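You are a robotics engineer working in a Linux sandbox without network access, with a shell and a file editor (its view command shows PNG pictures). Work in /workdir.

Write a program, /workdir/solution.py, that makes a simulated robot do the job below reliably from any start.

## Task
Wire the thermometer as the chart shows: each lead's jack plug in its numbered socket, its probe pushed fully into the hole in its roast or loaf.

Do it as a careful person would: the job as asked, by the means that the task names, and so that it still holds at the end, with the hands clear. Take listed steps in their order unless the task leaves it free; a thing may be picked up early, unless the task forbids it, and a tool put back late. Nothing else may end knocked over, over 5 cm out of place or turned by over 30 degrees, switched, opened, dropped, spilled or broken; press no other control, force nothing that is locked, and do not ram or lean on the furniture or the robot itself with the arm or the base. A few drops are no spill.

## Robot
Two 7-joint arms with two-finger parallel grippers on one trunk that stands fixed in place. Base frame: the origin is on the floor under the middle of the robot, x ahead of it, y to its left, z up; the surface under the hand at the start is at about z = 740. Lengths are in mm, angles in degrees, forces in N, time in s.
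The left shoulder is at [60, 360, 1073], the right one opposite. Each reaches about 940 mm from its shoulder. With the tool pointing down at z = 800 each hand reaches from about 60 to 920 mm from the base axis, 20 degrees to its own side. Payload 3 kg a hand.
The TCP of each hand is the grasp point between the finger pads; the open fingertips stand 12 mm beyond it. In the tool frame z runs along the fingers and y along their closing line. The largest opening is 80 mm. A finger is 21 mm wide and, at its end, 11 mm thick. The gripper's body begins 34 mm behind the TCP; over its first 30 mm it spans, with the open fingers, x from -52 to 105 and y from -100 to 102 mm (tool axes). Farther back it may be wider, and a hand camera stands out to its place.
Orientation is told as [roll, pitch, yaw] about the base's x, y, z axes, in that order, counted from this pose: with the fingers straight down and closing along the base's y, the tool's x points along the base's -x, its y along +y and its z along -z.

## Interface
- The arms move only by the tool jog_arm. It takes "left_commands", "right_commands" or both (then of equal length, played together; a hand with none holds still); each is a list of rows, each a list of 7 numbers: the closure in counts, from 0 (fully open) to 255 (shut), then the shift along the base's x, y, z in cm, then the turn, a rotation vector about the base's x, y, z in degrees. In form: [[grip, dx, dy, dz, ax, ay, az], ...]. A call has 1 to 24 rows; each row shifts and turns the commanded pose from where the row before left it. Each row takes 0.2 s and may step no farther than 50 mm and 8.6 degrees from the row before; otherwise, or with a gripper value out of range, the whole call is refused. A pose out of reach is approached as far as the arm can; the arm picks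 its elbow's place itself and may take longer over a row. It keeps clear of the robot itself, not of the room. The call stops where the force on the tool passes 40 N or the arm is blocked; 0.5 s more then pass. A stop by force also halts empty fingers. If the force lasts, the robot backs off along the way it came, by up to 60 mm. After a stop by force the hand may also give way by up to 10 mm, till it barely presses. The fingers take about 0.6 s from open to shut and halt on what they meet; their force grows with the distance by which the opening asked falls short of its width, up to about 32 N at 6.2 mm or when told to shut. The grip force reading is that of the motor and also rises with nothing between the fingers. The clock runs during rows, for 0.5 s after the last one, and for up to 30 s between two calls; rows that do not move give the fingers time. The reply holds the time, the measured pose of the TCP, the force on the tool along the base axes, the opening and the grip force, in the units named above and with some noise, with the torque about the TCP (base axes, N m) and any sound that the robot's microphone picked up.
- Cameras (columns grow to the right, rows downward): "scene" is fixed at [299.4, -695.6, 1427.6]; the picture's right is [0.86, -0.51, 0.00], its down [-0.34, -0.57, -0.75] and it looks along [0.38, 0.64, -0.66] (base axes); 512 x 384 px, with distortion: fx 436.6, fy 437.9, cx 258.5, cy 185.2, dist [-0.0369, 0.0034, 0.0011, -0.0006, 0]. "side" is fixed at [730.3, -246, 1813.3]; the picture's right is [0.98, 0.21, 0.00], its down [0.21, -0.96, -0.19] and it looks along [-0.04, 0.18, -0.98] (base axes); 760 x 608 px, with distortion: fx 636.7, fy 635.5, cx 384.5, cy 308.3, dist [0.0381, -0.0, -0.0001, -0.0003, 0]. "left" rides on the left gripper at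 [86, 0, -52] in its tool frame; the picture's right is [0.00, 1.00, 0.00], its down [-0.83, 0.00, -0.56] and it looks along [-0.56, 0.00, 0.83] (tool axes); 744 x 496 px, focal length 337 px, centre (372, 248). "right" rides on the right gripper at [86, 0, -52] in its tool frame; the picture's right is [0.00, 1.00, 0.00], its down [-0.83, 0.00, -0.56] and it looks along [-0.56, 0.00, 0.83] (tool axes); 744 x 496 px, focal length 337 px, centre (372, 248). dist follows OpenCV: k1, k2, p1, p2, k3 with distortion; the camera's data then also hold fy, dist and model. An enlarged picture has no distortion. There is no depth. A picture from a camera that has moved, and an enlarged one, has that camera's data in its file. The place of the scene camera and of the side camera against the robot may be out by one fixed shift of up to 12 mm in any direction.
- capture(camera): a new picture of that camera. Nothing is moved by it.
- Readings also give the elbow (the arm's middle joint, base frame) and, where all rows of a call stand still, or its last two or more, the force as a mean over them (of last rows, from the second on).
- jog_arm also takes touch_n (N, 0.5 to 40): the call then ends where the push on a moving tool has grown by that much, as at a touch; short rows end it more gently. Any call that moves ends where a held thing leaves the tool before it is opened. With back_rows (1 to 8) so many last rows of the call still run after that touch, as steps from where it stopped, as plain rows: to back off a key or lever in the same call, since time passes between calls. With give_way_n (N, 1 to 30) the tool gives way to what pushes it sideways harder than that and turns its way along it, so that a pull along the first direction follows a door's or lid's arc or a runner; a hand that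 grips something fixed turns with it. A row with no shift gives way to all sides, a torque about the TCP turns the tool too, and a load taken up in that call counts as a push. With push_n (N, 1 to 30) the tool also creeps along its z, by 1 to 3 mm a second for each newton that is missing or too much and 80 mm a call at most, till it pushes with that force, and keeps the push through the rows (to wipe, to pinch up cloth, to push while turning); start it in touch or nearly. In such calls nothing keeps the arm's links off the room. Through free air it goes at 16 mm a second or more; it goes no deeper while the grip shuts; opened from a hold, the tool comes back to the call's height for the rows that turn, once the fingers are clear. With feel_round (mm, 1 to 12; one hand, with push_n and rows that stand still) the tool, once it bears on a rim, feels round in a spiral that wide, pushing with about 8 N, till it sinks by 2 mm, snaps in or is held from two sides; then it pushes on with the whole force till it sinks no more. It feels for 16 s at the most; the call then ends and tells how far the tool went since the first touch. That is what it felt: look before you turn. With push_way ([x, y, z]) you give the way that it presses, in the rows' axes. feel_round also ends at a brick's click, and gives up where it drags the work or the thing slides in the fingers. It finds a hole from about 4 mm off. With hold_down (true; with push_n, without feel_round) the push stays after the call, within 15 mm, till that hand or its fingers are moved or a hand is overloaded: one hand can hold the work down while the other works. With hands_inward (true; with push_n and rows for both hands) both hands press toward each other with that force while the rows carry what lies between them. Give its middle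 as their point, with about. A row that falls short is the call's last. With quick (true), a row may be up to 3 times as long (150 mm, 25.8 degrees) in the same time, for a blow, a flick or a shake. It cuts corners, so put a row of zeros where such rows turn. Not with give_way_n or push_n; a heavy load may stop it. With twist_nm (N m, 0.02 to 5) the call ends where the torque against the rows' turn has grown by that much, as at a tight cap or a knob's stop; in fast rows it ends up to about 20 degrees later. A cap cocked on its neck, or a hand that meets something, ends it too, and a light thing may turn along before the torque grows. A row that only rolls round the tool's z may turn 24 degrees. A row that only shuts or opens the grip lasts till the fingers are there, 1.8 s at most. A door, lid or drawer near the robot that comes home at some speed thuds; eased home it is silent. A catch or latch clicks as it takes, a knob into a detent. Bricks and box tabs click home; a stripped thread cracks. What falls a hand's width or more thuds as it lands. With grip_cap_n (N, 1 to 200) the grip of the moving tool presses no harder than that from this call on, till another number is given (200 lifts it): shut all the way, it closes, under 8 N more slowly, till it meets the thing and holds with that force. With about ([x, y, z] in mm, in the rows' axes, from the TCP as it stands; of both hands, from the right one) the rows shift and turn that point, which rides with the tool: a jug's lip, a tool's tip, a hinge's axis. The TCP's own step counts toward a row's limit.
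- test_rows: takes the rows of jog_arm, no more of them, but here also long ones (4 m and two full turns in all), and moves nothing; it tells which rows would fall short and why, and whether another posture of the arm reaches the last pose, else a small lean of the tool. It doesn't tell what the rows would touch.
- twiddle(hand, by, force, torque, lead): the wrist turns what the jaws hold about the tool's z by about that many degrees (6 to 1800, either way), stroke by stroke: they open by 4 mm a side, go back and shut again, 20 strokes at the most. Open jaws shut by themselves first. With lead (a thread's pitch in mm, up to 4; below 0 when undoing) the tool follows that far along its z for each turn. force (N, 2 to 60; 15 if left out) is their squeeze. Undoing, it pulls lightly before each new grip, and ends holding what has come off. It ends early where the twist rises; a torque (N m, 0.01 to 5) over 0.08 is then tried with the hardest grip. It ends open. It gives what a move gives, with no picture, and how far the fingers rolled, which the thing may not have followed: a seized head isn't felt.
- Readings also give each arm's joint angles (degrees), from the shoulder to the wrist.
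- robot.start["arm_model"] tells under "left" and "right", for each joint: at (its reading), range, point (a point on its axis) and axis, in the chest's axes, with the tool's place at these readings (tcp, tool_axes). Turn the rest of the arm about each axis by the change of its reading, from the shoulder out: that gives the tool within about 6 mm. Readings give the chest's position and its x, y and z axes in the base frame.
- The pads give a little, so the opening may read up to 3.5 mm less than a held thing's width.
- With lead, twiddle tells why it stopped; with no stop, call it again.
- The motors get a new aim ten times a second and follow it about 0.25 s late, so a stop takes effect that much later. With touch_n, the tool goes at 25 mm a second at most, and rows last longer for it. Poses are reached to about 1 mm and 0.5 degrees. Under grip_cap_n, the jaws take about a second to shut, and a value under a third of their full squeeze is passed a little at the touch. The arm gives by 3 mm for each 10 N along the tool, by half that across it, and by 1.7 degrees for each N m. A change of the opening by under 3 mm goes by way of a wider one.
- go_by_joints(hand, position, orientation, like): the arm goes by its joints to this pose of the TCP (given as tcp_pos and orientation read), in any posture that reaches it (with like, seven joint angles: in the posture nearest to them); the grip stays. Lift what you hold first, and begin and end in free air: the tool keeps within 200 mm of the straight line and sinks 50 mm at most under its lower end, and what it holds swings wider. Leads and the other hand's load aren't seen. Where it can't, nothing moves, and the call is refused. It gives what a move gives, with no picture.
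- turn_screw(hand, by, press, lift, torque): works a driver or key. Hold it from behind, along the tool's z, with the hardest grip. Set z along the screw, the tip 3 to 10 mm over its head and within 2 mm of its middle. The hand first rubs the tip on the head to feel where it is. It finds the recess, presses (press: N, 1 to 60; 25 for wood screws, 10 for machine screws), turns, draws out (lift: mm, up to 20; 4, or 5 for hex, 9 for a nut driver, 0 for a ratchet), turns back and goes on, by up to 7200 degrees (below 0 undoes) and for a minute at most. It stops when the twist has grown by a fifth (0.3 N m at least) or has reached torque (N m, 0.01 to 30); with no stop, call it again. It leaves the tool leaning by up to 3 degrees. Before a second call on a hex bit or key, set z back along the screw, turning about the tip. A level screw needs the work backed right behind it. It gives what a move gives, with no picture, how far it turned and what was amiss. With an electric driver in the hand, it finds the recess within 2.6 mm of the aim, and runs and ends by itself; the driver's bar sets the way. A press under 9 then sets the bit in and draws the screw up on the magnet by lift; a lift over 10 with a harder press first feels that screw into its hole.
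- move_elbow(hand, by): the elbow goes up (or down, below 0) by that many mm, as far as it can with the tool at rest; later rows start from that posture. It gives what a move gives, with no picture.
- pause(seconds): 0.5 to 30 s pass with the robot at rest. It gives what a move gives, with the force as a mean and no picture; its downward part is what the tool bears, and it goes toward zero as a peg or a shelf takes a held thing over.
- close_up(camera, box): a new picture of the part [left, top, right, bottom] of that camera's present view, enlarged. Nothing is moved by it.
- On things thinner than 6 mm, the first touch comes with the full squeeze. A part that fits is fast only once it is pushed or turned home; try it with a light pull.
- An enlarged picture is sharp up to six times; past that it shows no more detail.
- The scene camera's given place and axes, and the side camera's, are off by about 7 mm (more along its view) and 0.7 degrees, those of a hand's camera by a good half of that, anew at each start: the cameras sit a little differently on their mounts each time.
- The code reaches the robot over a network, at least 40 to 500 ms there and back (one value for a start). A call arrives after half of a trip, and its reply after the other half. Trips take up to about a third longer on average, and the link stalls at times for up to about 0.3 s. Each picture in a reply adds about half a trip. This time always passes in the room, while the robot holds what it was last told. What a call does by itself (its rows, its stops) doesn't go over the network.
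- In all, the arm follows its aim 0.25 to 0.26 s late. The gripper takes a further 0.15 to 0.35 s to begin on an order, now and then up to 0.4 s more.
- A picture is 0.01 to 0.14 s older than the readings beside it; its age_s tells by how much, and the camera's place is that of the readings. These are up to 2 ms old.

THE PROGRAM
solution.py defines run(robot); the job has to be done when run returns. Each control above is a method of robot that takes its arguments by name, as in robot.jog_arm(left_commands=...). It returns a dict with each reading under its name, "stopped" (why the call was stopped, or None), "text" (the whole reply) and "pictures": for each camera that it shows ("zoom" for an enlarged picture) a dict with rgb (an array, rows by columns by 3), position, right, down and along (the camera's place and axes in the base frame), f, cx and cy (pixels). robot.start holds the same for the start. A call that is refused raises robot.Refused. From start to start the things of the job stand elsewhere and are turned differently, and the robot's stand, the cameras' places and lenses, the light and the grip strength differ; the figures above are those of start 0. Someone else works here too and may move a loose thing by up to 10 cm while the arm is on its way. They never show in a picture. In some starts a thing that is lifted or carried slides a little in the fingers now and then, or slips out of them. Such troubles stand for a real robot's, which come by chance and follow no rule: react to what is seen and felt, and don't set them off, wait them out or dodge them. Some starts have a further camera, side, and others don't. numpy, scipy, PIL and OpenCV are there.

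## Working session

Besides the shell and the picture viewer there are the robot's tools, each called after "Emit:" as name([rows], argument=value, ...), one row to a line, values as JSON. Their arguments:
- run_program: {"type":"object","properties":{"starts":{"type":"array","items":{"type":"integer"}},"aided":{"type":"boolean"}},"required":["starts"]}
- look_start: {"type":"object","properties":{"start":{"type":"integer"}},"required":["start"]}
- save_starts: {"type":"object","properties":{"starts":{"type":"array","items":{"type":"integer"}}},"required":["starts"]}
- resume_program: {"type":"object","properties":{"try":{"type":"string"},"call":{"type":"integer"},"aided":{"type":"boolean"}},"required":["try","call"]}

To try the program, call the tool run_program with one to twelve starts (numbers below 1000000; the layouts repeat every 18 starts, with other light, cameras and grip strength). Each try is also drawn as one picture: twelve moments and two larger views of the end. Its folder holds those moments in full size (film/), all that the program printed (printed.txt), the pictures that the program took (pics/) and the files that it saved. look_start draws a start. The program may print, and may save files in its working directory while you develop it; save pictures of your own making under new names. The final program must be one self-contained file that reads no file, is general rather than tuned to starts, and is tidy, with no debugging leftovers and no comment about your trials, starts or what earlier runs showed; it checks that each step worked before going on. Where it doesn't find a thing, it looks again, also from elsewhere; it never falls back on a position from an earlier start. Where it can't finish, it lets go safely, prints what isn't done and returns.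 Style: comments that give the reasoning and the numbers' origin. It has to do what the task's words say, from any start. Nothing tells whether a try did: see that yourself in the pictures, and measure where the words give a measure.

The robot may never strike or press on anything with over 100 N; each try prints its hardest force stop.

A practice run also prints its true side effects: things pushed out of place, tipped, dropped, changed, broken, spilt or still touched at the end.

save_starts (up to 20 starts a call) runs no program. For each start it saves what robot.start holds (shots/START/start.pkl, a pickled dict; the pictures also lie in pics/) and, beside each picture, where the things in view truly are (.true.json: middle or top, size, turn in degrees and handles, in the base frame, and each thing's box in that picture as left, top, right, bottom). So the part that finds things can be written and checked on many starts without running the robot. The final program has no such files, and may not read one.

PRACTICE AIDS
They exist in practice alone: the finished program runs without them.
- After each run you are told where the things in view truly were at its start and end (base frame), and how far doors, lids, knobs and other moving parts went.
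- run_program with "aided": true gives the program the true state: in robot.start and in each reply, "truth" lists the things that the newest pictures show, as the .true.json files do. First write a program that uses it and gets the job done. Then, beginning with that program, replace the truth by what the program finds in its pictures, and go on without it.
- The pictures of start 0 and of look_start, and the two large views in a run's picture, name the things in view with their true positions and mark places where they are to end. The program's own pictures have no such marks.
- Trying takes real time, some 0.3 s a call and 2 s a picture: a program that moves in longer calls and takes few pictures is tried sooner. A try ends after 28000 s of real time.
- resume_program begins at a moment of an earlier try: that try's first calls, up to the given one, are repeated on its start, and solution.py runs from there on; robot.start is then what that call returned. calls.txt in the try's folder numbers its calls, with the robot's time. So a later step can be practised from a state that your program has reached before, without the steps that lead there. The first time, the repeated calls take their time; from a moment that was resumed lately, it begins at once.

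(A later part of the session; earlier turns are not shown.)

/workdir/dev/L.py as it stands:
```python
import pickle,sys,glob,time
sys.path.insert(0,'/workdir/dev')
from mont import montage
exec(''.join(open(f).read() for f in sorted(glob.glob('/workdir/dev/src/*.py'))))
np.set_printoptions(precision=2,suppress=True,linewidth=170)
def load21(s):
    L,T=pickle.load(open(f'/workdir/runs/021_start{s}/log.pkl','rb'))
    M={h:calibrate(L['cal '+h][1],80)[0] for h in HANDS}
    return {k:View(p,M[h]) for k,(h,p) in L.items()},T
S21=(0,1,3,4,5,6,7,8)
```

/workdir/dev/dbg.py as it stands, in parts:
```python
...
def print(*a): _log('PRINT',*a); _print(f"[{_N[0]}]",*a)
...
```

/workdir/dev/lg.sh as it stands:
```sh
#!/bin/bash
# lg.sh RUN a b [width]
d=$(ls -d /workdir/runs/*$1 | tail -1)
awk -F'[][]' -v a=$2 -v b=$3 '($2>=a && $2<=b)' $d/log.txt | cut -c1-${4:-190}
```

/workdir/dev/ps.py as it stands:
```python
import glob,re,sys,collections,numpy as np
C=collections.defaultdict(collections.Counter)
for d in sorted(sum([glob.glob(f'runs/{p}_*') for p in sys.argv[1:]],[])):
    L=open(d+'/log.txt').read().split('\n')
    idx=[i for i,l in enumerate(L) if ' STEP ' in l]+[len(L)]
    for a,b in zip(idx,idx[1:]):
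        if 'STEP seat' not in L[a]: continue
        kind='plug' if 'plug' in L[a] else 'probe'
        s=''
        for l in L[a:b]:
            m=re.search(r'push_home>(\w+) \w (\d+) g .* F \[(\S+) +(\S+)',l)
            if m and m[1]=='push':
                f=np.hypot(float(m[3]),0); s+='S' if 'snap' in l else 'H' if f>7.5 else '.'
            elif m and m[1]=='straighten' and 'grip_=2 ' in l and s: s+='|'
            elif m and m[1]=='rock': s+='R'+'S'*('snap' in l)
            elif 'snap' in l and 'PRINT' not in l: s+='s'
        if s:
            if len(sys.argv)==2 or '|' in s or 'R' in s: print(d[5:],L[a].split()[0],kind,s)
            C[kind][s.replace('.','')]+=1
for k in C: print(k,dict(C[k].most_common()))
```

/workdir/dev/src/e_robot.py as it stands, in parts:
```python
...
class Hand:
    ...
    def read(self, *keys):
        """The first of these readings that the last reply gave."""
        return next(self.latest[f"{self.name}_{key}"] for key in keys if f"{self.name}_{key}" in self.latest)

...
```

Emit:
run_program(starts=[75,80,82,83,84,85,86,87,88,89], aided=true)

```text
start 75: the program ran to its end; ended at 889 s after 473 calls; force stops 0; side effects: none; picture: runs/042_start75/film.png
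truly, at the start (base frame, mm): blue probe lead middle [646.0, -23.0, 742.0]; blue jack plug middle [640.0, 248.0, 746.0], turned -177.0 degrees; blue probe middle [654.0, -319.0, 747.0], turned 1.0 degrees; yellow probe lead middle [595.0, 62.0, 742.0]; yellow jack plug middle [583.0, -209.0, 746.0], turned 179.0 degrees; yellow probe middle [610.0, 358.0, 747.0], turned -4.0 degrees; green probe lead middle [689.0, 56.0, 742.0]; green jack plug middle [680.0, -215.0, 746.0], turned 180.0 degrees; green probe middle [699.0, 352.0, 747.0], turned -3.0 degrees; red probe lead middle [563.0, -19.0, 742.0]; red jack plug middle [577.0, 251.0, 746.0], turned 179.0 degrees; red probe middle [548.0, -315.0, 747.0], turned -4.0 degrees; bread loaf middle [842.0, 208.0, 794.0], turned -86.0 degrees; beef roast middle [826.0, 348.0, 786.0], turned -86.0 degrees; roasting tin middle [835.0, 278.0, 749.0], turned -86.0 degrees; grey thermometer middle [813.0, 10.0, 804.0], turned -90.0 degrees
truly, at the end (base frame, mm): blue probe lead middle [630.0, -44.0, 759.0]; blue jack plug middle [764.0, 74.0, 788.0], turned 83.0 degrees; blue probe middle [773.0, -190.0, 785.0], turned -165.0 degrees; yellow probe lead middle [613.0, 93.0, 761.0]; yellow jack plug middle [760.0, 36.0, 788.0], turned -96.0 degrees; yellow probe middle [756.0, 202.0, 785.0], turned -86.0 degrees; green probe lead middle [653.0, 131.0, 761.0]; green jack plug middle [757.0, -2.0, 788.0], turned 122.0 degrees; green probe middle [745.0, 343.0, 785.0], turned -86.0 degrees; red probe lead middle [635.0, -157.0, 759.0]; red jack plug middle [754.0, -40.0, 788.0], turned -67.0 degrees; red probe middle [770.0, -330.0, 785.0], turned -92.0 degrees; beef roast middle [827.0, 348.0, 786.0], turned -86.0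 degrees; bread loaf middle [845.0, 208.0, 794.0], turned -86.0 degrees; meat loaf middle [858.0, -331.0, 780.0], turned -91.0 degrees; pork roast middle [857.0, -191.0, 782.0], turned -91.0 degrees
[473] All four leads are wired.
16:s-bl 95:s-yl 144:s-rl 195:r-gl 208:s-gl 262:s-yr 315:s-br 362:s-rr 409:r-gr 422:s-gr

start 80: the program ran to its end; ended at 829 s after 461 calls; force stops 0; side effects: none; picture: runs/042_start80/film.png
truly, at the start (base frame, mm): blue probe lead middle [647.0, 11.0, 742.0]; blue jack plug middle [650.0, 282.0, 746.0], turned -179.0 degrees; blue probe middle [645.0, -285.0, 747.0], turned -1.0 degrees; yellow probe lead middle [549.0, 6.0, 742.0]; yellow jack plug middle [547.0, -265.0, 746.0], turned 180.0 degrees; yellow probe middle [553.0, 302.0, 747.0], turned -1.0 degrees; green probe lead middle [686.0, -111.0, 742.0]; green jack plug middle [696.0, -382.0, 746.0], turned -176.0 degrees; green probe middle [676.0, 185.0, 747.0], turned 1.0 degrees; red probe lead middle [571.0, -135.0, 742.0]; red jack plug middle [540.0, 134.0, 746.0], turned -85.0 degrees; red probe middle [603.0, -429.0, 747.0], turned 5.0 degrees; bread loaf middle [842.0, 151.0, 794.0], turned -94.0 degrees; beef roast middle [845.0, 291.0, 786.0], turned -94.0 degrees; roasting tin middle [845.0, 221.0, 749.0], turned -94.0 degrees; grey thermometer middle [826.0, -36.0, 804.0], turned -85.0 degrees
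truly, at the end (base frame, mm): blue probe lead middle [637.0, -76.0, 761.0]; blue jack plug middle [760.0, 16.0, 788.0], turned 93.0 degrees; blue probe middle [766.0, -235.0, 785.0], turned -84.0 degrees; yellow probe lead middle [628.0, 24.0, 759.0]; yellow jack plug middle [763.0, -22.0, 788.0], turned 110.0 degrees; yellow probe middle [756.0, 158.0, 785.0], turned 60.0 degrees; green probe lead middle [663.0, 91.0, 760.0]; green jack plug middle [766.0, -60.0, 788.0], turned 132.0 degrees; green probe middle [765.0, 297.0, 785.0], turned -94.0 degrees; red probe lead middle [658.0, -204.0, 760.0]; red jack plug middle [770.0, -98.0, 788.0], turned -85.0 degrees; red probe middle [781.0, -375.0, 785.0], turned 97.0 degrees; beef roast middle [846.0, 291.0, 786.0], turned -94.0 degrees; bread loaf middle [845.0, 151.0, 794.0], turned -94.0 degrees; pork roast middle [850.0, -226.0, 782.0], turned -84.0 degrees; meat loaf middle [867.0, -365.0, 780.0], turned -84.0 degrees
[461] All four leads are wired.
16:s-yl 72:s-bl 127:s-rl 183:r-gl 196:s-gl 248:s-br 301:s-rr 348:r-gr 361:s-gr 409:s-yr

start 82: the program ran to its end; ended at 947 s after 479 calls; force stops 0; side effects: none; picture: runs/042_start82/film.png
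truly, at the start (base frame, mm): blue probe lead middle [659.0, -19.0, 742.0]; blue jack plug middle [662.0, 252.0, 746.0], turned -179.0 degrees; blue probe middle [657.0, -315.0, 747.0], turned -1.0 degrees; yellow probe lead middle [553.0, 119.0, 742.0]; yellow jack plug middle [535.0, -151.0, 746.0], turned 178.0 degrees; yellow probe middle [573.0, 414.0, 747.0], turned -5.0 degrees; green probe lead middle [679.0, 111.0, 742.0]; green jack plug middle [669.0, -160.0, 746.0], turned 180.0 degrees; green probe middle [690.0, 406.0, 747.0], turned -3.0 degrees; red probe lead middle [569.0, -19.0, 742.0]; red jack plug middle [590.0, 251.0, 746.0], turned 178.0 degrees; red probe middle [547.0, -314.0, 747.0], turned -5.0 degrees; pork roast middle [820.0, -126.0, 782.0], turned -90.0 degrees; meat loaf middle [823.0, -266.0, 780.0], turned -90.0 degrees; roasting tin middle [823.0, -196.0, 749.0], turned -90.0 degrees; bread loaf middle [825.0, 244.0, 794.0], turned -90.0 degrees
truly, at the end (base frame, mm): blue probe lead middle [627.0, -17.0, 759.0]; blue jack plug middle [768.0, 117.0, 788.0], turned 91.0 degrees; blue probe middle [737.0, -126.0, 785.0], turned -90.0 degrees; yellow probe lead middle [620.0, 114.0, 758.0]; yellow jack plug middle [770.0, 79.0, 788.0], turned -141.0 degrees; yellow probe middle [737.0, 244.0, 785.0], turned 59.0 degrees; green probe lead middle [655.0, 179.0, 760.0]; green jack plug middle [773.0, 41.0, 788.0], turned 99.0 degrees; green probe middle [736.0, 385.0, 785.0], turned -91.0 degrees; red probe lead middle [635.0, -90.0, 758.0]; red jack plug middle [774.0, 3.0, 788.0], turned -88.0 degrees; red probe middle [737.0, -266.0, 785.0], turned 91.0 degrees; beef roast middle [819.0, 384.0, 786.0], turned -90.0 degrees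; meat loaf middle [824.0, -266.0, 780.0], turned -90.0 degrees; bread loaf middle [827.0, 244.0, 794.0], turned -90.0 degrees; pork roast middle [821.0, -126.0, 782.0], turned -90.0 degrees
[479] All four leads are wired.
16:s-yl 68:s-rl 126:r-bl 139:s-bl 192:r-gl 205:s-gl 254:s-yr 305:r-br 318:s-br 367:s-rr 411:r-gr 424:s-gr

start 83: the program ran to its end; ended at 910 s after 482 calls; force stops 0; side effects: none; picture: runs/042_start83/film.png
truly, at the start (base frame, mm): blue probe lead middle [650.0, 39.0, 742.0]; blue jack plug middle [644.0, 310.0, 746.0], turned -177.0 degrees; blue probe middle [657.0, -256.0, 747.0], turned 0.0 degrees; yellow probe lead middle [615.0, 107.0, 742.0]; yellow jack plug middle [626.0, -164.0, 746.0], turned -177.0 degrees; yellow probe middle [605.0, 403.0, 747.0], turned 1.0 degrees; green probe lead middle [684.0, 21.0, 742.0]; green jack plug middle [693.0, -250.0, 746.0], turned -176.0 degrees; green probe middle [674.0, 317.0, 747.0], turned 1.0 degrees; red probe lead middle [578.0, -60.0, 742.0]; red jack plug middle [602.0, 210.0, 746.0], turned 175.0 degrees; red probe middle [548.0, -355.0, 747.0], turned -7.0 degrees; bread loaf middle [841.0, 208.0, 794.0], turned -84.0 degrees; beef roast middle [818.0, 346.0, 786.0], turned -84.0 degrees; meat loaf middle [839.0, -333.0, 780.0], turned -99.0 degrees; grey thermometer middle [809.0, 17.0, 804.0], turned -86.0 degrees
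truly, at the end (base frame, mm): blue probe lead middle [637.0, -12.0, 764.0]; blue jack plug middle [743.0, 69.0, 788.0], turned -85.0 degrees; blue probe middle [776.0, -181.0, 785.0], turned -99.0 degrees; yellow probe lead middle [602.0, 95.0, 759.0]; yellow jack plug middle [746.0, 31.0, 788.0], turned -121.0 degrees; yellow probe middle [755.0, 198.0, 785.0], turned -82.0 degrees; green probe lead middle [647.0, 120.0, 761.0]; green jack plug middle [750.0, -7.0, 788.0], turned 87.0 degrees; green probe middle [738.0, 337.0, 785.0], turned -83.0 degrees; red probe lead middle [629.0, -139.0, 757.0]; red jack plug middle [753.0, -45.0, 788.0], turned -64.0 degrees; red probe middle [753.0, -319.0, 785.0], turned -109.0 degrees; beef roast middle [819.0, 346.0, 786.0], turned -83.0 degrees; bread loaf middle [845.0, 208.0, 794.0], turned -83.0 degrees; meat loaf middle [840.0, -333.0, 780.0], turned -99.0 degrees; pork roast middle [859.0, -194.0, 782.0], turned -99.0 degrees
[482] All four leads are wired.
16:s-yl 66:s-rl 124:r-bl 136:s-bl 189:m-br 210:r-gl 223:s-gl 277:s-yr 323:s-br 374:s-rr 418:r-gr 431:s-gr

start 84: the program ran to its end; ended at 1130 s after 570 calls; force stops 0; side effects: none; picture: runs/042_start84/film.png
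truly, at the start (base frame, mm): blue probe lead middle [648.0, -19.0, 742.0]; blue jack plug middle [658.0, 251.0, 746.0], turned 180.0 degrees; blue probe middle [638.0, -315.0, 747.0], turned -3.0 degrees; yellow probe lead middle [543.0, -126.0, 742.0]; yellow jack plug middle [548.0, -397.0, 746.0], turned -177.0 degrees; yellow probe middle [538.0, 170.0, 747.0], turned 0.0 degrees; green probe lead middle [682.0, -189.0, 742.0]; green jack plug middle [695.0, -460.0, 746.0], turned -176.0 degrees; green probe middle [670.0, 107.0, 747.0], turned 2.0 degrees; red probe lead middle [598.0, -159.0, 742.0]; red jack plug middle [601.0, 112.0, 746.0], turned -179.0 degrees; red probe middle [595.0, -455.0, 747.0], turned -1.0 degrees; beef roast middle [839.0, 227.0, 786.0], turned -90.0 degrees; bread loaf middle [847.0, 87.0, 794.0], turned -90.0 degrees; small trussed chicken middle [628.0, 474.0, 785.0], turned -90.0 degrees; roasting tin middle [844.0, 157.0, 749.0], turned -90.0 degrees
truly, at the end (base frame, mm): blue probe lead middle [687.0, -87.0, 762.0]; blue jack plug middle [752.0, -33.0, 788.0], turned -91.0 degrees; blue probe middle [791.0, -274.0, 785.0], turned 88.0 degrees; yellow probe lead middle [619.0, -3.0, 755.0]; yellow jack plug middle [751.0, -71.0, 788.0], turned -157.0 degrees; yellow probe middle [761.0, 87.0, 785.0], turned 79.0 degrees; green probe lead middle [663.0, 45.0, 758.0]; green jack plug middle [752.0, -109.0, 788.0], turned 95.0 degrees; green probe middle [758.0, 227.0, 785.0], turned 90.0 degrees; red probe lead middle [662.0, -234.0, 758.0]; red jack plug middle [751.0, -147.0, 788.0], turned 93.0 degrees; red probe middle [787.0, -414.0, 785.0], turned 89.0 degrees; beef roast middle [840.0, 227.0, 786.0], turned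 -90.0 degrees; bread loaf middle [850.0, 87.0, 794.0], turned -90.0 degrees; meat loaf middle [875.0, -416.0, 780.0], turned -91.0 degrees; roasting tin middle [845.0, 157.0, 749.0], turned -90.0 degrees
[493] green probe: no hand reaches both it and its place
[570] All four leads are wired.
22:s-yl 75:m-yr 96:s-rl 154:r-gl 167:s-gl 226:m-yr 247:r-bl 260:s-bl 315:s-yr 369:s-br 426:s-rr 479:s-gr 501:r-gr 513:s-gr

start 85: the program ran to its end; ended at 964 s after 457 calls; force stops 0; side effects: none; picture: runs/042_start85/film.png
truly, at the start (base frame, mm): blue probe lead middle [652.0, -31.0, 743.0]; blue jack plug middle [661.0, 238.0, 746.0], turned -90.0 degrees; blue probe middle [662.0, -325.0, 747.0], turned -1.0 degrees; yellow probe lead middle [559.0, -2.0, 742.0]; yellow jack plug middle [558.0, -273.0, 746.0], turned -179.0 degrees; yellow probe middle [562.0, 294.0, 747.0], turned -1.0 degrees; green probe lead middle [659.0, 44.0, 743.0]; green jack plug middle [676.0, -225.0, 746.0], turned -174.0 degrees; green probe middle [647.0, 338.0, 747.0], turned 0.0 degrees; red probe lead middle [585.0, -102.0, 742.0]; red jack plug middle [611.0, 168.0, 746.0], turned 176.0 degrees; red probe middle [556.0, -396.0, 747.0], turned -6.0 degrees; pork roast middle [848.0, -182.0, 782.0], turned -94.0 degrees; meat loaf middle [840.0, -321.0, 780.0], turned -94.0 degrees; beef roast middle [825.0, 339.0, 786.0], turned -81.0 degrees; roasting tin middle [845.0, -252.0, 749.0], turned -94.0 degrees
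truly, at the end (base frame, mm): blue probe lead middle [637.0, -35.0, 759.0]; blue jack plug middle [764.0, 66.0, 788.0], turned -76.0 degrees; blue probe middle [764.0, -176.0, 785.0], turned -94.0 degrees; yellow probe lead middle [615.0, 81.0, 760.0]; yellow jack plug middle [763.0, 28.0, 788.0], turned 127.0 degrees; yellow probe middle [765.0, 188.0, 785.0], turned -81.0 degrees; green probe lead middle [648.0, 117.0, 759.0]; green jack plug middle [763.0, -10.0, 788.0], turned 97.0 degrees; green probe middle [744.0, 326.0, 785.0], turned 71.0 degrees; red probe lead middle [626.0, -151.0, 759.0]; red jack plug middle [763.0, -48.0, 788.0], turned 56.0 degrees; red probe middle [754.0, -315.0, 785.0], turned -102.0 degrees; beef roast middle [825.0, 339.0, 786.0], turned -81.0 degrees; meat loaf middle [841.0, -322.0, 780.0], turned -94.0 degrees; bread loaf middle [854.0, 202.0, 794.0], turned -81.0 degrees; pork roast middle [849.0, -182.0, 782.0], turned -94.0 degrees
[457] All four leads are wired.
16:s-rl 70:s-yl 118:r-bl 131:s-bl 185:r-gl 198:s-gl 250:s-yr 295:s-br 346:s-rr 396:r-gr 409:s-gr

start 86: the program ran to its end; ended at 811 s after 438 calls; force stops 0; side effects: none; picture: runs/042_start86/film.png
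truly, at the start (base frame, mm): blue probe lead middle [629.0, 76.0, 742.0]; blue jack plug middle [629.0, 347.0, 746.0], turned -178.0 degrees; blue probe middle [631.0, -220.0, 747.0], turned -1.0 degrees; yellow probe lead middle [542.0, 28.0, 742.0]; yellow jack plug middle [538.0, -243.0, 746.0], turned -179.0 degrees; yellow probe middle [548.0, 324.0, 747.0], turned -2.0 degrees; green probe lead middle [660.0, -66.0, 742.0]; green jack plug middle [644.0, -337.0, 746.0], turned 178.0 degrees; green probe middle [679.0, 229.0, 747.0], turned -4.0 degrees; red probe lead middle [580.0, -92.0, 742.0]; red jack plug middle [579.0, 179.0, 746.0], turned -178.0 degrees; red probe middle [582.0, -388.0, 747.0], turned -1.0 degrees; grey thermometer middle [785.0, -36.0, 804.0], turned -83.0 degrees; pork roast middle [847.0, -238.0, 782.0], turned -90.0 degrees; bread loaf middle [861.0, 161.0, 794.0], turned -83.0 degrees; beef roast middle [837.0, 299.0, 786.0], turned -83.0 degrees
truly, at the end (base frame, mm): blue probe lead middle [635.0, -64.0, 767.0]; blue jack plug middle [716.0, 13.0, 788.0], turned 100.0 degrees; blue probe middle [763.0, -238.0, 785.0], turned -45.0 degrees; yellow probe lead middle [606.0, 27.0, 759.0]; yellow jack plug middle [721.0, -25.0, 788.0], turned -121.0 degrees; yellow probe middle [772.0, 150.0, 785.0], turned -82.0 degrees; green probe lead middle [637.0, 77.0, 761.0]; green jack plug middle [726.0, -63.0, 788.0], turned 101.0 degrees; green probe middle [756.0, 289.0, 785.0], turned -83.0 degrees; red probe lead middle [632.0, -198.0, 759.0]; red jack plug middle [731.0, -100.0, 788.0], turned 87.0 degrees; red probe middle [763.0, -378.0, 785.0], turned 114.0 degrees; beef roast middle [837.0, 299.0, 786.0], turned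 -83.0 degrees; meat loaf middle [850.0, -378.0, 780.0], turned -90.0 degrees; bread loaf middle [862.0, 161.0, 794.0], turned -83.0 degrees; pork roast middle [848.0, -238.0, 782.0], turned -90.0 degrees
[438] All four leads are wired.
16:s-bl 68:s-yl 116:s-rl 167:s-gl 221:s-br 268:s-rr 328:r-gr 341:s-yr 390:s-gr

start 87: the program ran to its end; ended at 883 s after 449 calls; force stops 0; side effects: none; picture: runs/042_start87/film.png
truly, at the start (base frame, mm): blue probe lead middle [652.0, 102.0, 742.0]; blue jack plug middle [650.0, 373.0, 746.0], turned -178.0 degrees; blue probe middle [656.0, -194.0, 747.0], turned 0.0 degrees; yellow probe lead middle [559.0, 176.0, 742.0]; yellow jack plug middle [576.0, -94.0, 746.0], turned -175.0 degrees; yellow probe middle [542.0, 472.0, 747.0], turned 3.0 degrees; green probe lead middle [709.0, 152.0, 742.0]; green jack plug middle [696.0, -119.0, 746.0], turned 179.0 degrees; green probe middle [724.0, 447.0, 747.0], turned -4.0 degrees; red probe lead middle [604.0, 37.0, 742.0]; red jack plug middle [618.0, 307.0, 746.0], turned 179.0 degrees; red probe middle [588.0, -259.0, 747.0], turned -4.0 degrees; meat loaf middle [831.0, -224.0, 780.0], turned -94.0 degrees; pork roast middle [838.0, -84.0, 782.0], turned -94.0 degrees; grey thermometer middle [813.0, 110.0, 804.0], turned -90.0 degrees; roasting tin middle [836.0, -154.0, 749.0], turned -94.0 degrees
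truly, at the end (base frame, mm): blue probe lead middle [613.0, 64.0, 760.0]; blue jack plug middle [751.0, 167.0, 788.0], turned -35.0 degrees; blue probe middle [754.0, -78.0, 785.0], turned -94.0 degrees; yellow probe lead middle [612.0, 214.0, 760.0]; yellow jack plug middle [751.0, 129.0, 788.0], turned -92.0 degrees; yellow probe middle [773.0, 305.0, 785.0], turned -92.0 degrees; green probe lead middle [666.0, 240.0, 759.0]; green jack plug middle [752.0, 91.0, 788.0], turned -124.0 degrees; green probe middle [778.0, 445.0, 785.0], turned -91.0 degrees; red probe lead middle [621.0, -45.0, 760.0]; red jack plug middle [752.0, 53.0, 788.0], turned -74.0 degrees; red probe middle [745.0, -218.0, 785.0], turned 112.0 degrees; meat loaf middle [832.0, -224.0, 780.0], turned -94.0 degrees; pork roast middle [839.0, -84.0, 782.0], turned -94.0 degrees; beef roast middle [860.0, 442.0, 786.0], turned -92.0 degrees; bread loaf middle [862.0, 302.0, 794.0], turned -92.0 degrees
[449] All four leads are wired.
18:s-bl 71:s-rl 124:s-yl 174:r-gl 187:s-gl 238:s-yr 284:s-br 328:s-rr 375:r-gr 387:r-gr 400:s-gr

start 88: the program ran to its end; ended at 1157 s after 580 calls; force stops 0; side effects: th blue lead jack on the floor; th blue lead probe on the floor; picture: runs/042_start88/film.png
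truly, at the start (base frame, mm): blue probe lead middle [639.0, 97.0, 742.0]; blue jack plug middle [656.0, 366.0, 746.0], turned -180.0 degrees; blue probe middle [537.0, -166.0, 751.0], turned 4.0 degrees; yellow probe lead middle [544.0, 35.0, 742.0]; yellow jack plug middle [536.0, -236.0, 746.0], turned 171.0 degrees; yellow probe middle [554.0, 331.0, 747.0], turned -2.0 degrees; green probe lead middle [701.0, -2.0, 742.0]; green jack plug middle [700.0, -273.0, 746.0], turned -179.0 degrees; green probe middle [703.0, 294.0, 747.0], turned -1.0 degrees; red probe lead middle [648.0, -125.0, 742.0]; red jack plug middle [678.0, 144.0, 746.0], turned 176.0 degrees; red probe middle [616.0, -419.0, 747.0], turned -7.0 degrees; pork roast middle [836.0, -176.0, 782.0], turned -93.0 degrees; meat loaf middle [830.0, -316.0, 780.0], turned -93.0 degrees; roasting tin middle [834.0, -246.0, 749.0], turned -93.0 degrees; grey thermometer middle [783.0, 20.0, 804.0], turned -94.0 degrees
truly, at the end (base frame, mm): blue probe lead middle [452.0, 253.0, 5.0]; blue jack plug middle [253.0, 122.0, 7.0], turned -88.0 degrees; blue probe middle [520.0, 520.0, 8.0], turned 177.0 degrees; yellow probe lead middle [605.0, 88.0, 756.0]; yellow jack plug middle [724.0, 43.0, 788.0], turned 90.0 degrees; yellow probe middle [762.0, 206.0, 785.0], turned -84.0 degrees; green probe lead middle [665.0, 123.0, 765.0]; green jack plug middle [721.0, 5.0, 788.0], turned -94.0 degrees; green probe middle [751.0, 345.0, 785.0], turned -85.0 degrees; red probe lead middle [642.0, -135.0, 757.0]; red jack plug middle [719.0, -33.0, 788.0], turned 81.0 degrees; red probe middle [743.0, -311.0, 785.0], turned -93.0 degrees; beef roast middle [832.0, 352.0, 786.0], turned -85.0 degrees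; meat loaf middle [831.0, -316.0, 780.0], turned -93.0 degrees; pork roast middle [836.0, -176.0, 782.0], turned -93.0 degrees; bread loaf middle [851.0, 213.0, 794.0], turned -85.0 degrees
[580] Not done: the blue plug
[580] Not done: the blue probe
16:s-yl 83:r-gl 106:s-gl 176:r-rl 199:m-yr 230:r-rl 253:s-rl 314:s-rr 375:m-yr 404:r-gr 426:s-yr 480:m-gr 509:s-gr

start 89: the program ran to its end; ended at 1096 s after 504 calls; force stops 0; side effects: none; picture: runs/042_start89/film.png
truly, at the start (base frame, mm): blue probe lead middle [649.0, 70.0, 742.0]; blue jack plug middle [655.0, 341.0, 746.0], turned 180.0 degrees; blue probe middle [663.0, -225.0, 747.0], turned 8.0 degrees; yellow probe lead middle [550.0, 20.0, 743.0]; yellow jack plug middle [544.0, -251.0, 746.0], turned 180.0 degrees; yellow probe middle [544.0, 316.0, 747.0], turned -1.0 degrees; green probe lead middle [710.0, 69.0, 742.0]; green jack plug middle [725.0, -202.0, 746.0], turned -175.0 degrees; green probe middle [695.0, 364.0, 747.0], turned 2.0 degrees; red probe lead middle [600.0, -70.0, 742.0]; red jack plug middle [539.0, 194.0, 746.0], turned -167.0 degrees; red probe middle [666.0, -359.0, 747.0], turned 12.0 degrees; bread loaf middle [867.0, 193.0, 794.0], turned -92.0 degrees; grey thermometer middle [797.0, 13.0, 804.0], turned -90.0 degrees; beef roast middle [864.0, 334.0, 786.0], turned -92.0 degrees; roasting tin middle [867.0, 263.0, 749.0], turned -92.0 degrees
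truly, at the end (base frame, mm): blue probe lead middle [626.0, -28.0, 761.0]; blue jack plug middle [736.0, 69.0, 788.0], turned -80.0 degrees; blue probe middle [787.0, -173.0, 785.0], turned -89.0 degrees; yellow probe lead middle [621.0, 69.0, 763.0]; yellow jack plug middle [736.0, 30.0, 788.0], turned -91.0 degrees; yellow probe middle [778.0, 197.0, 785.0], turned -91.0 degrees; green probe lead middle [642.0, 154.0, 758.0]; green jack plug middle [738.0, -8.0, 788.0], turned -141.0 degrees; green probe middle [782.0, 336.0, 785.0], turned -91.0 degrees; red probe lead middle [640.0, -150.0, 759.0]; red jack plug middle [739.0, -45.0, 788.0], turned -75.0 degrees; red probe middle [791.0, -313.0, 785.0], turned -111.0 degrees; beef roast middle [864.0, 334.0, 786.0], turned -92.0 degrees; bread loaf middle [869.0, 194.0, 794.0], turned -92.0 degrees; meat loaf middle [878.0, -310.0, 780.0], turned -88.0 degrees; pork roast middle [872.0, -170.0, 782.0], turned -88.0 degrees
[504] All four leads are wired.
16:s-bl 71:s-yl 123:m-br 142:r-gl 155:s-gl 216:m-rl 238:s-rl 294:s-yr 337:s-rr 383:s-br 440:r-gr 453:s-gr
```

```bash
cd /workdir; python3 dev/ps.py 042 | tail -2; grep "LOOSE\|STEP" runs/042_start88/log.txt | cut -c1-260 | head -12; dev/lg.sh 042_start88 0 16 150 | grep -v circ; head -20 runs/042_start88/calls.txt | cut -c1-120; ls runs/042_start88 runs/042_start88/film
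```

```text
plug {'S': 24, 'HS': 9, 's': 2, 'RS': 1, 'Hs': 1, 'HHS': 1, 'HHHRS': 1}
probe {'S': 38, 's': 1}
[16] LOOSE blue plug [655 363] 89 c0; blue probe [550 -151] -136 c0; yellow plug [536 -233] -91 c0; yellow probe [552 310] 89 c0; green plug [699 -269] -89 c0; green probe [701 274] 91 c0; red plug [676 141] 84 c0; red probe [617 -398] -97 c0; 
[16] STEP seat yellow plug [535.7 -232.8 747.4] -91 -
[83] LOOSE yellow probe [538 300] 56 c0; green plug [699 -270] -90 c0; green probe [702 274] 91 c0; red plug [677 141] 85 c0; red probe [617 -399] -97 c0; 
[83] STEP rake green plug [710.5 -239.5 755 ] yaw -0 72
[106] LOOSE yellow probe [538 300] 56 c0; green plug [627 -268] -97 c0; green probe [702 267] 91 c0; red plug [677 141] 85 c0; red probe [617 -398] -92 c0; 
[106] STEP seat green plug [627.5 -267.9 746.6] -97 -
[176] LOOSE yellow probe [539 301] 56 c0; green probe [694 260] 101 c0; red plug [677 143] 84 c0; red probe [616 -398] -92 c0; 
[176] STEP rake red plug [691.3 112.8 755 ] yaw -15 58
[199] LOOSE yellow probe [537 301] 55 c0; green probe [693 261] 102 c0; red plug [623 143] 107 c0; red probe [617 -396] -93 c0; 
[199] STEP move yellow probe cost 0.0 r 7.3 [536.9 301.2 752.5] [536.9 301.2 755.5] [595.8 217.2 787.5]
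[230] LOOSE yellow probe [595 220] 37 c0; green probe [693 260] 103 c0; red plug [623 142] 106 c0; red probe [617 -396] -93 c0; 
[230] STEP rake red plug [648.4 113 755 ] yaw -0 34
[1] park>aim_camera l 8 g 0 [127.6 53 -117.4] [0 12 0] -> [642.5 281.6 1000.9] [0 12 0] F [0.3 1 0.6] w 80.2 
[3] park>aim_camera r 5 g 0 [5.2 -62.3 -42.1] [0 12 0] -> [641.7 -279.3 1000.6] [0 12 0] F [0.1 0 0 ] w 80.2 
[5] search>aim_camera l 10 g 0 [-6 -281.5 -98.9] [0 -27 0] -> [636.9 -1.9 901.6] [0 -15 0] F [-0.6 -0.3 0.3] w 80.2 
[7] search>aim_camera l 10 g 0 [63.6 25.6 279.9] [0 -17 0] -> [698.8 24.1 1182.4] [0 -32 0] F [-0.5 0 0.8] w 80.2 
[9] search>aim_camera l 12 g 0 [-62.3 264.6 -280.4] [0 17 0] -> [636.7 290.9 900.8] [0 -15 0] F [-0.4 -0.2 0.9] w 80.2 
[11] search>aim_camera r 7 g 0 [-5.2 37.8 -98.6] [0 -27 0] -> [637.2 -241.2 903.4] [0 -15 0] F [1 0.4 -0.5] w 80.2 
[12] CHART [('blue', 'pork roast'), ('yellow', 'bread loaf'), ('green', 'beef roast'), ('red', 'meat loaf')] [array([-3.3, -0.1, 7.4, -0.1, -0.1, -0.1
[13] park>aim_camera l 7 g 0 [6.7 12.8 100.4] [0 27 0] -> [644.2 302.6 1002.3] [0 12 0] F [0.3 -0.6 0.3] w 80.2 
[14] park>aim_camera r 7 g 0 [5.9 -14.9 98 ] [0 27 0] -> [642.9 -257.5 1000.9] [0 12 0] F [-0.3 0.4 0.1] w 80.2 
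[16] LOOSE blue plug [655 363] 89 c0; blue probe [550 -151] -136 c0; yellow plug [536 -233] -91 c0; yellow probe [552 310] 89 c0; green plug [699 -269
[16] CHOOSE yellow plug
[16] STEP seat yellow plug [535.7 -232.8 747.4] -91 -
1 2.3 s jog_arm
2 2.6 s close_up
3 4.7 s jog_arm
4 5.0 s close_up
5 8.0 s jog_arm
6 8.3 s capture
7 12.5 s jog_arm
8 12.8 s close_up
9 16.1 s jog_arm
10 16.4 s capture
11 18.9 s jog_arm
12 19.1 s capture
13 22.2 s jog_arm
14 24.3 s jog_arm
15 24.6 s capture
16 25.0 s capture
17 28.7 s test_rows
18 32.7 s jog_arm
19 38.3 s jog_arm
20 39.3 s jog_arm
runs/042_start88:
calls.txt
film
film.png
log.txt
pics
pics.pkl
printed.txt
solution.py

runs/042_start88/film:
00_0s.png
01_45s.png
02_88s.png
03_126s.png
04_185s.png
05_260s.png
06_402s.png
07_559s.png
08_735s.png
09_864s.png
10_1014s.png
11_1157s.png
```

View /workdir/runs/042_start88/film.png

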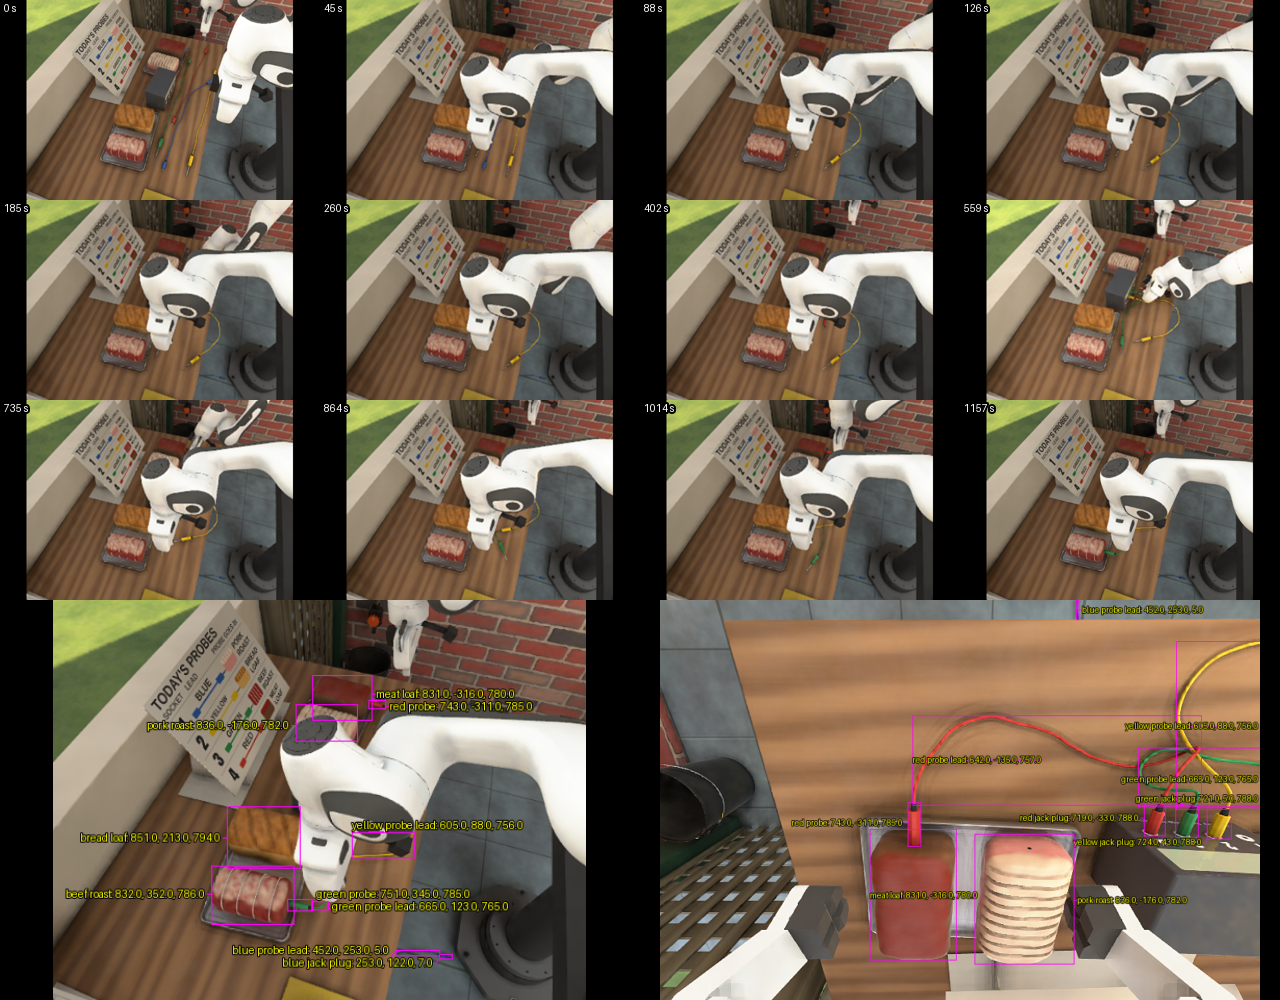

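```bash
cd /workdir && python3 dev/ortho.py 042_start88 0,1 && dev/lg.sh 042_start88 17 32 170 | grep -v circ
```

```text
2
[17] test []
[18] grasp>come_down r 15 g 194 [-107 34.7 -100.9] [-29 -29 -88] -> [537.2 -222.8 902 ] [0 -25 -91] F [0.5 -0.9 0.1] w 19.2 T [536 -236 746] 90
[19] come_down><genexpr> r 24 g 194 [-1.3 0 -102 ] touch=6 -> [534.5 -222.1 798.4] [0 -25 -91] F [0.1 -0.9 0.1] w 19.2 T [536 -236 746] 90
[20] come_down><genexpr> r 1 g 194 [0 0 0] touch=6 -> [534.6 -222.2 798.2] [0 -25 -91] F [-0.1 0.2 -0.3] w 19.2 T [536 -236 746] 90
[21] fit yellow plug [536.8 -231.4 747 ] yaw -91.4 up -0.4 q 0.74 tool [13.9 2.2 49 ] lean 25.6 err [-1.6 0.7 1 ] 90
[22] grasp r 10 g 194 [2.3 1.7 -28.2] [0 0 -1] touch=6 -> [536.2 -219.9 769.7] [0 -25 -91] F [-0.1 -0.2 -0.4] w 19.2 T [536 -236 746] 90
[23] fit yellow plug [536.4 -233.2 746.1] yaw -91.5 up 0.4 q 0.95 tool [-1.6 0.3 27.9] lean 24.8 err [0.2 0.4 0.1] 90
[24] grasp r 3 g 194 [0.2 -3.3 -1.6] [0 0 0] touch=6 -> [538 -222.9 768.9] [0 -25 -92] F [0.2 -0.3 -0.1] w 19.2 T [536 -236 746] 90
[25] fit yellow plug [535.4 -233.9 746.3] yaw -91.6 up 0.4 q 0.89 tool [0.1 -0.7 25.7] lean 24.3 err [0.9 -0.6 0.3] 90
[26] close_at>touch_down r 24 g 194 [0 0 -14.2] touch=3 -> [536.4 -224.9 755.4] [0 -25 -92] F [0.7 0.4 -0.1] w 19.2 row 24 changed by as much as was asked; the comm T [53
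[27] close_at>open_to r 2 g 255 [0 0 0] -> [536.4 -224.9 755.4] [0 -25 -92] F [-0.2 0.1 0 ] w 10.7 T [537 -236 746] 90
[28] carry r 5 g 255 [0 0 59.6] touch=8 -> [538 -221.7 814.8] [0 -25 -92] F [-0.8 0.3 -0.1] w 10.7 T [537 -237 806] 90
[29] fit yellow plug [536.7 -234.8 806.2] yaw -91.5 up 0.3 q 0.94 tool [-7 -0 13.7] lean 24.4 err [0.8 -0.3 0.2] 90
[30] carry r 1 g 255 [-1.6 -3.2 0.2] touch=8 -> [535.6 -227.7 814.5] [0 -25 -92] F [0 0.7 -0.3] w 10.7 T [535 -240 806] 90
[31] carry r 17 g 255 [69.8 278.5 0.5] [0 0 88] touch=8 -> [605.1 50.7 813.3] [0 -24 -4] F [0.2 0.5 -0.3] w 10.7 thud, thud T [619 50 805] 89
[32] carry r 6 g 255 [59.4 -3.6 -20.8] touch=8 -> [664.7 48.5 792.4] [0 -25 -4] F [-0.7 -0.2 -0.5] w 10.7 T [678 47 784] 90
```

View /workdir/view/a.png

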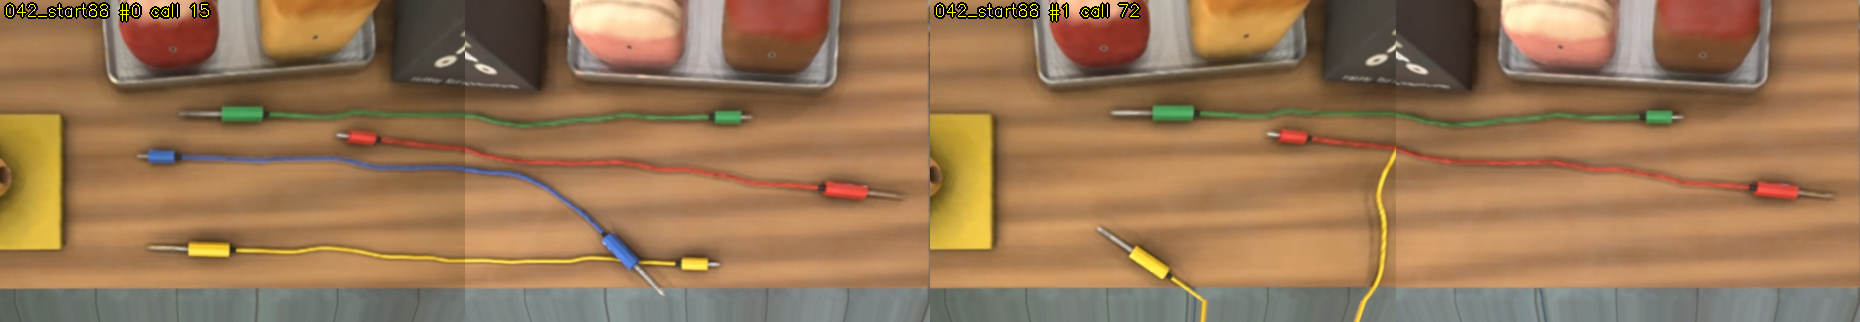

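```bash
cd /workdir && cat > dev/drag.py <<'E'
import glob,re,sys,numpy as np
n=0
for d in sorted(sum([glob.glob(f'runs/{p}_*') for p in sys.argv[1:]],[])):
    L=open(d+'/log.txt').read().split('\n')
    S=[];
    for l in L:
        if 'LOOSE' in l: S.append([{m[0]:np.array(list(map(float,m[1:]))) for m in re.findall(r'(\w+ p\w+) \[ *(\S+) +(\S+?) *\] (\S+) c',l)},None])
        elif ' STEP ' in l and S: S[-1][1]=l
    for i,((a,s),(b,_)) in enumerate(zip(S,S[1:])):
        if not s: continue
        n+=1
        for k in a:
            own=k.split()[0] in s
            if k in s: continue
            if k not in b: print(d[5:],i,s[:26],k,a[k],'GONE'); continue
            if not own and np.linalg.norm((a[k]-b[k])[:2])>25 or b[k][0]<528 and a[k][0]-b[k][0]>5: print(d[5:],i,s[:26],'|',k,a[k],b[k],'own' if own else '')
print(n)
E
python3 dev/drag.py 029 031 042; cat dev/ortho.py | head -30
```

```text
029_start38 7 [255] STEP seat green plug | blue probe [ 607. -258.  -91.] [ 669.  -56. -128.] 
029_start43 4 [175] STEP seat red plug [ | yellow probe [615. 433.  85.] [611. 373.  77.] 
029_start43 5 [234] STEP rake green plug | blue probe [ 642. -205. -104.] [ 610. -212.  -85.] 
029_start43 5 [234] STEP rake green plug | red probe [ 585. -286. -110.] [ 567. -326. -110.] 
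029_start44 2 [114] STEP seat red plug [ | yellow probe [553. 292.  91.] [551. 253.  84.] 
029_start52 0 [16] STEP seat yellow plug | blue probe [ 551. -150. -136.] [ 513. -132. -115.] 
029_start53 5 [197] STEP move red plug c | yellow probe [544. 299. 101.] [568. 314. 100.] 
029_start53 8 [311] STEP seat red probe  | blue probe [ 598. -216. -145.] [ 599. -278. -120.] 
031_start19 7 [230] STEP rake red plug [ | green probe [663. 343.  92.] [638. 352.  90.] 
031_start19 13 [412] STEP move blue probe | red probe [ 608. -208.  -73.] [ 576. -182.  -51.] 
031_start40 11 [398] STEP seat blue probe | red probe [ 593. -133.  -51.] [587. -87. -13.] 
031_start46 1 [104] STEP seat red plug [ | yellow probe [562. 409.  64.] [553. 354.  82.] 
031_start48 2 [87] STEP seat red plug [6 | yellow probe [608. 314.  64.] [596. 219.  75.] 
031_start58 11 [421] STEP seat blue probe | red probe [ 598. -148.  -54.] [614. -93.  -7.] 
031_start66 2 [90] STEP seat red plug [6 | yellow probe [597. 313.  65.] [611. 251.  76.] 
031_start66 7 [241] STEP seat blue plug  | green probe [660.  84. 135.] [630.  56. 160.] 
042_start80 2 [127] STEP seat red plug [ | yellow probe [553. 294.  91.] [552. 261.  83.] 
042_start82 1 [68] STEP seat red plug [5 | yellow probe [565. 405.  63.] [561. 360.  82.] 
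042_start84 0 [22] STEP seat yellow plug | yellow probe [539. 150.  91.] [526. 170.  66.] own
042_start84 2 [96] STEP seat red plug [6 | yellow probe [603. 318.  65.] [610. 287.  78.] 
042_start84 7 [260] STEP seat blue plug  | green probe [664.  88. 127.] [ 639.   39. -177.] 
042_start88 0 [16] STEP seat yellow plug blue plug [655. 363.  89.] GONE
042_start88 0 [16] STEP seat yellow plug blue probe [ 550. -151. -136.] GONE
042_start89 8 [337] STEP seat red probe  | blue probe [ 602. -217. -137.] [ 558. -271. -123.] 
429
"""ortho.py RUN idx,idx.. [RUN idx..]: top-down mosaics of the survey picture pairs"""
import pickle,sys,cv2,glob,numpy as np
sys.path.insert(0,'/workdir/dev')
from L import *
def views_of(run,tag='survey'):
    P=pickle.load(open(sorted(glob.glob(f'/workdir/runs/*{run}'))[-1]+'/pics.pkl','rb'))
    out=[]
    for p in P:
        if tag in p['tag']:
            v=View.__new__(View); v.__dict__.update(p['cam']); v.rgb=np.ascontiguousarray(cv2.imdecode(p['jpg'],1)[:,:,::-1]); v.n=p['n']; out.append(v)
    return [out[i:i+2] for i in range(0,len(out)-1,2)]
def mosaic(views,z=744,res=1.0):
    y0=np.mean([v.eye[1] for v in views])
    xs=np.arange(830,470,-res); ys=np.arange(y0+520,y0-520,-res)
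    pts=np.stack(np.meshgrid(xs,ys,[z],indexing='ij'),-1)[:,:,0]
    near=np.argmin([np.abs(pts[...,1]-v.eye[1]) for v in views],0)
    ims=[sample(v.rgb,v.project(pts)) for v in views]
    im=np.where(near[...,None]==0,ims[0],ims[1])
    return np.ascontiguousarray(im[:,:,::-1]),(lambda p:np.stack([(y0+520-p[...,1])/res,(830-p[...,0])/res],-1))
if __name__=='__main__':
    ims=[];lab=[]
    a=sys.argv[1:]
    for run,sel in zip(a[::2],a[1::2]):
        V=views_of(run)
        for i in (range(len(V)) if sel=='all' else map(int,sel.split(','))):
            if i<len(V): ims.append(mosaic(V[i])[0]); lab.append(f'{run} #{i} call {V[i][0].n}')
    cv2.imwrite('/workdir/view/a.png',montage(ims,2,930,lab)); print(len(ims))
```

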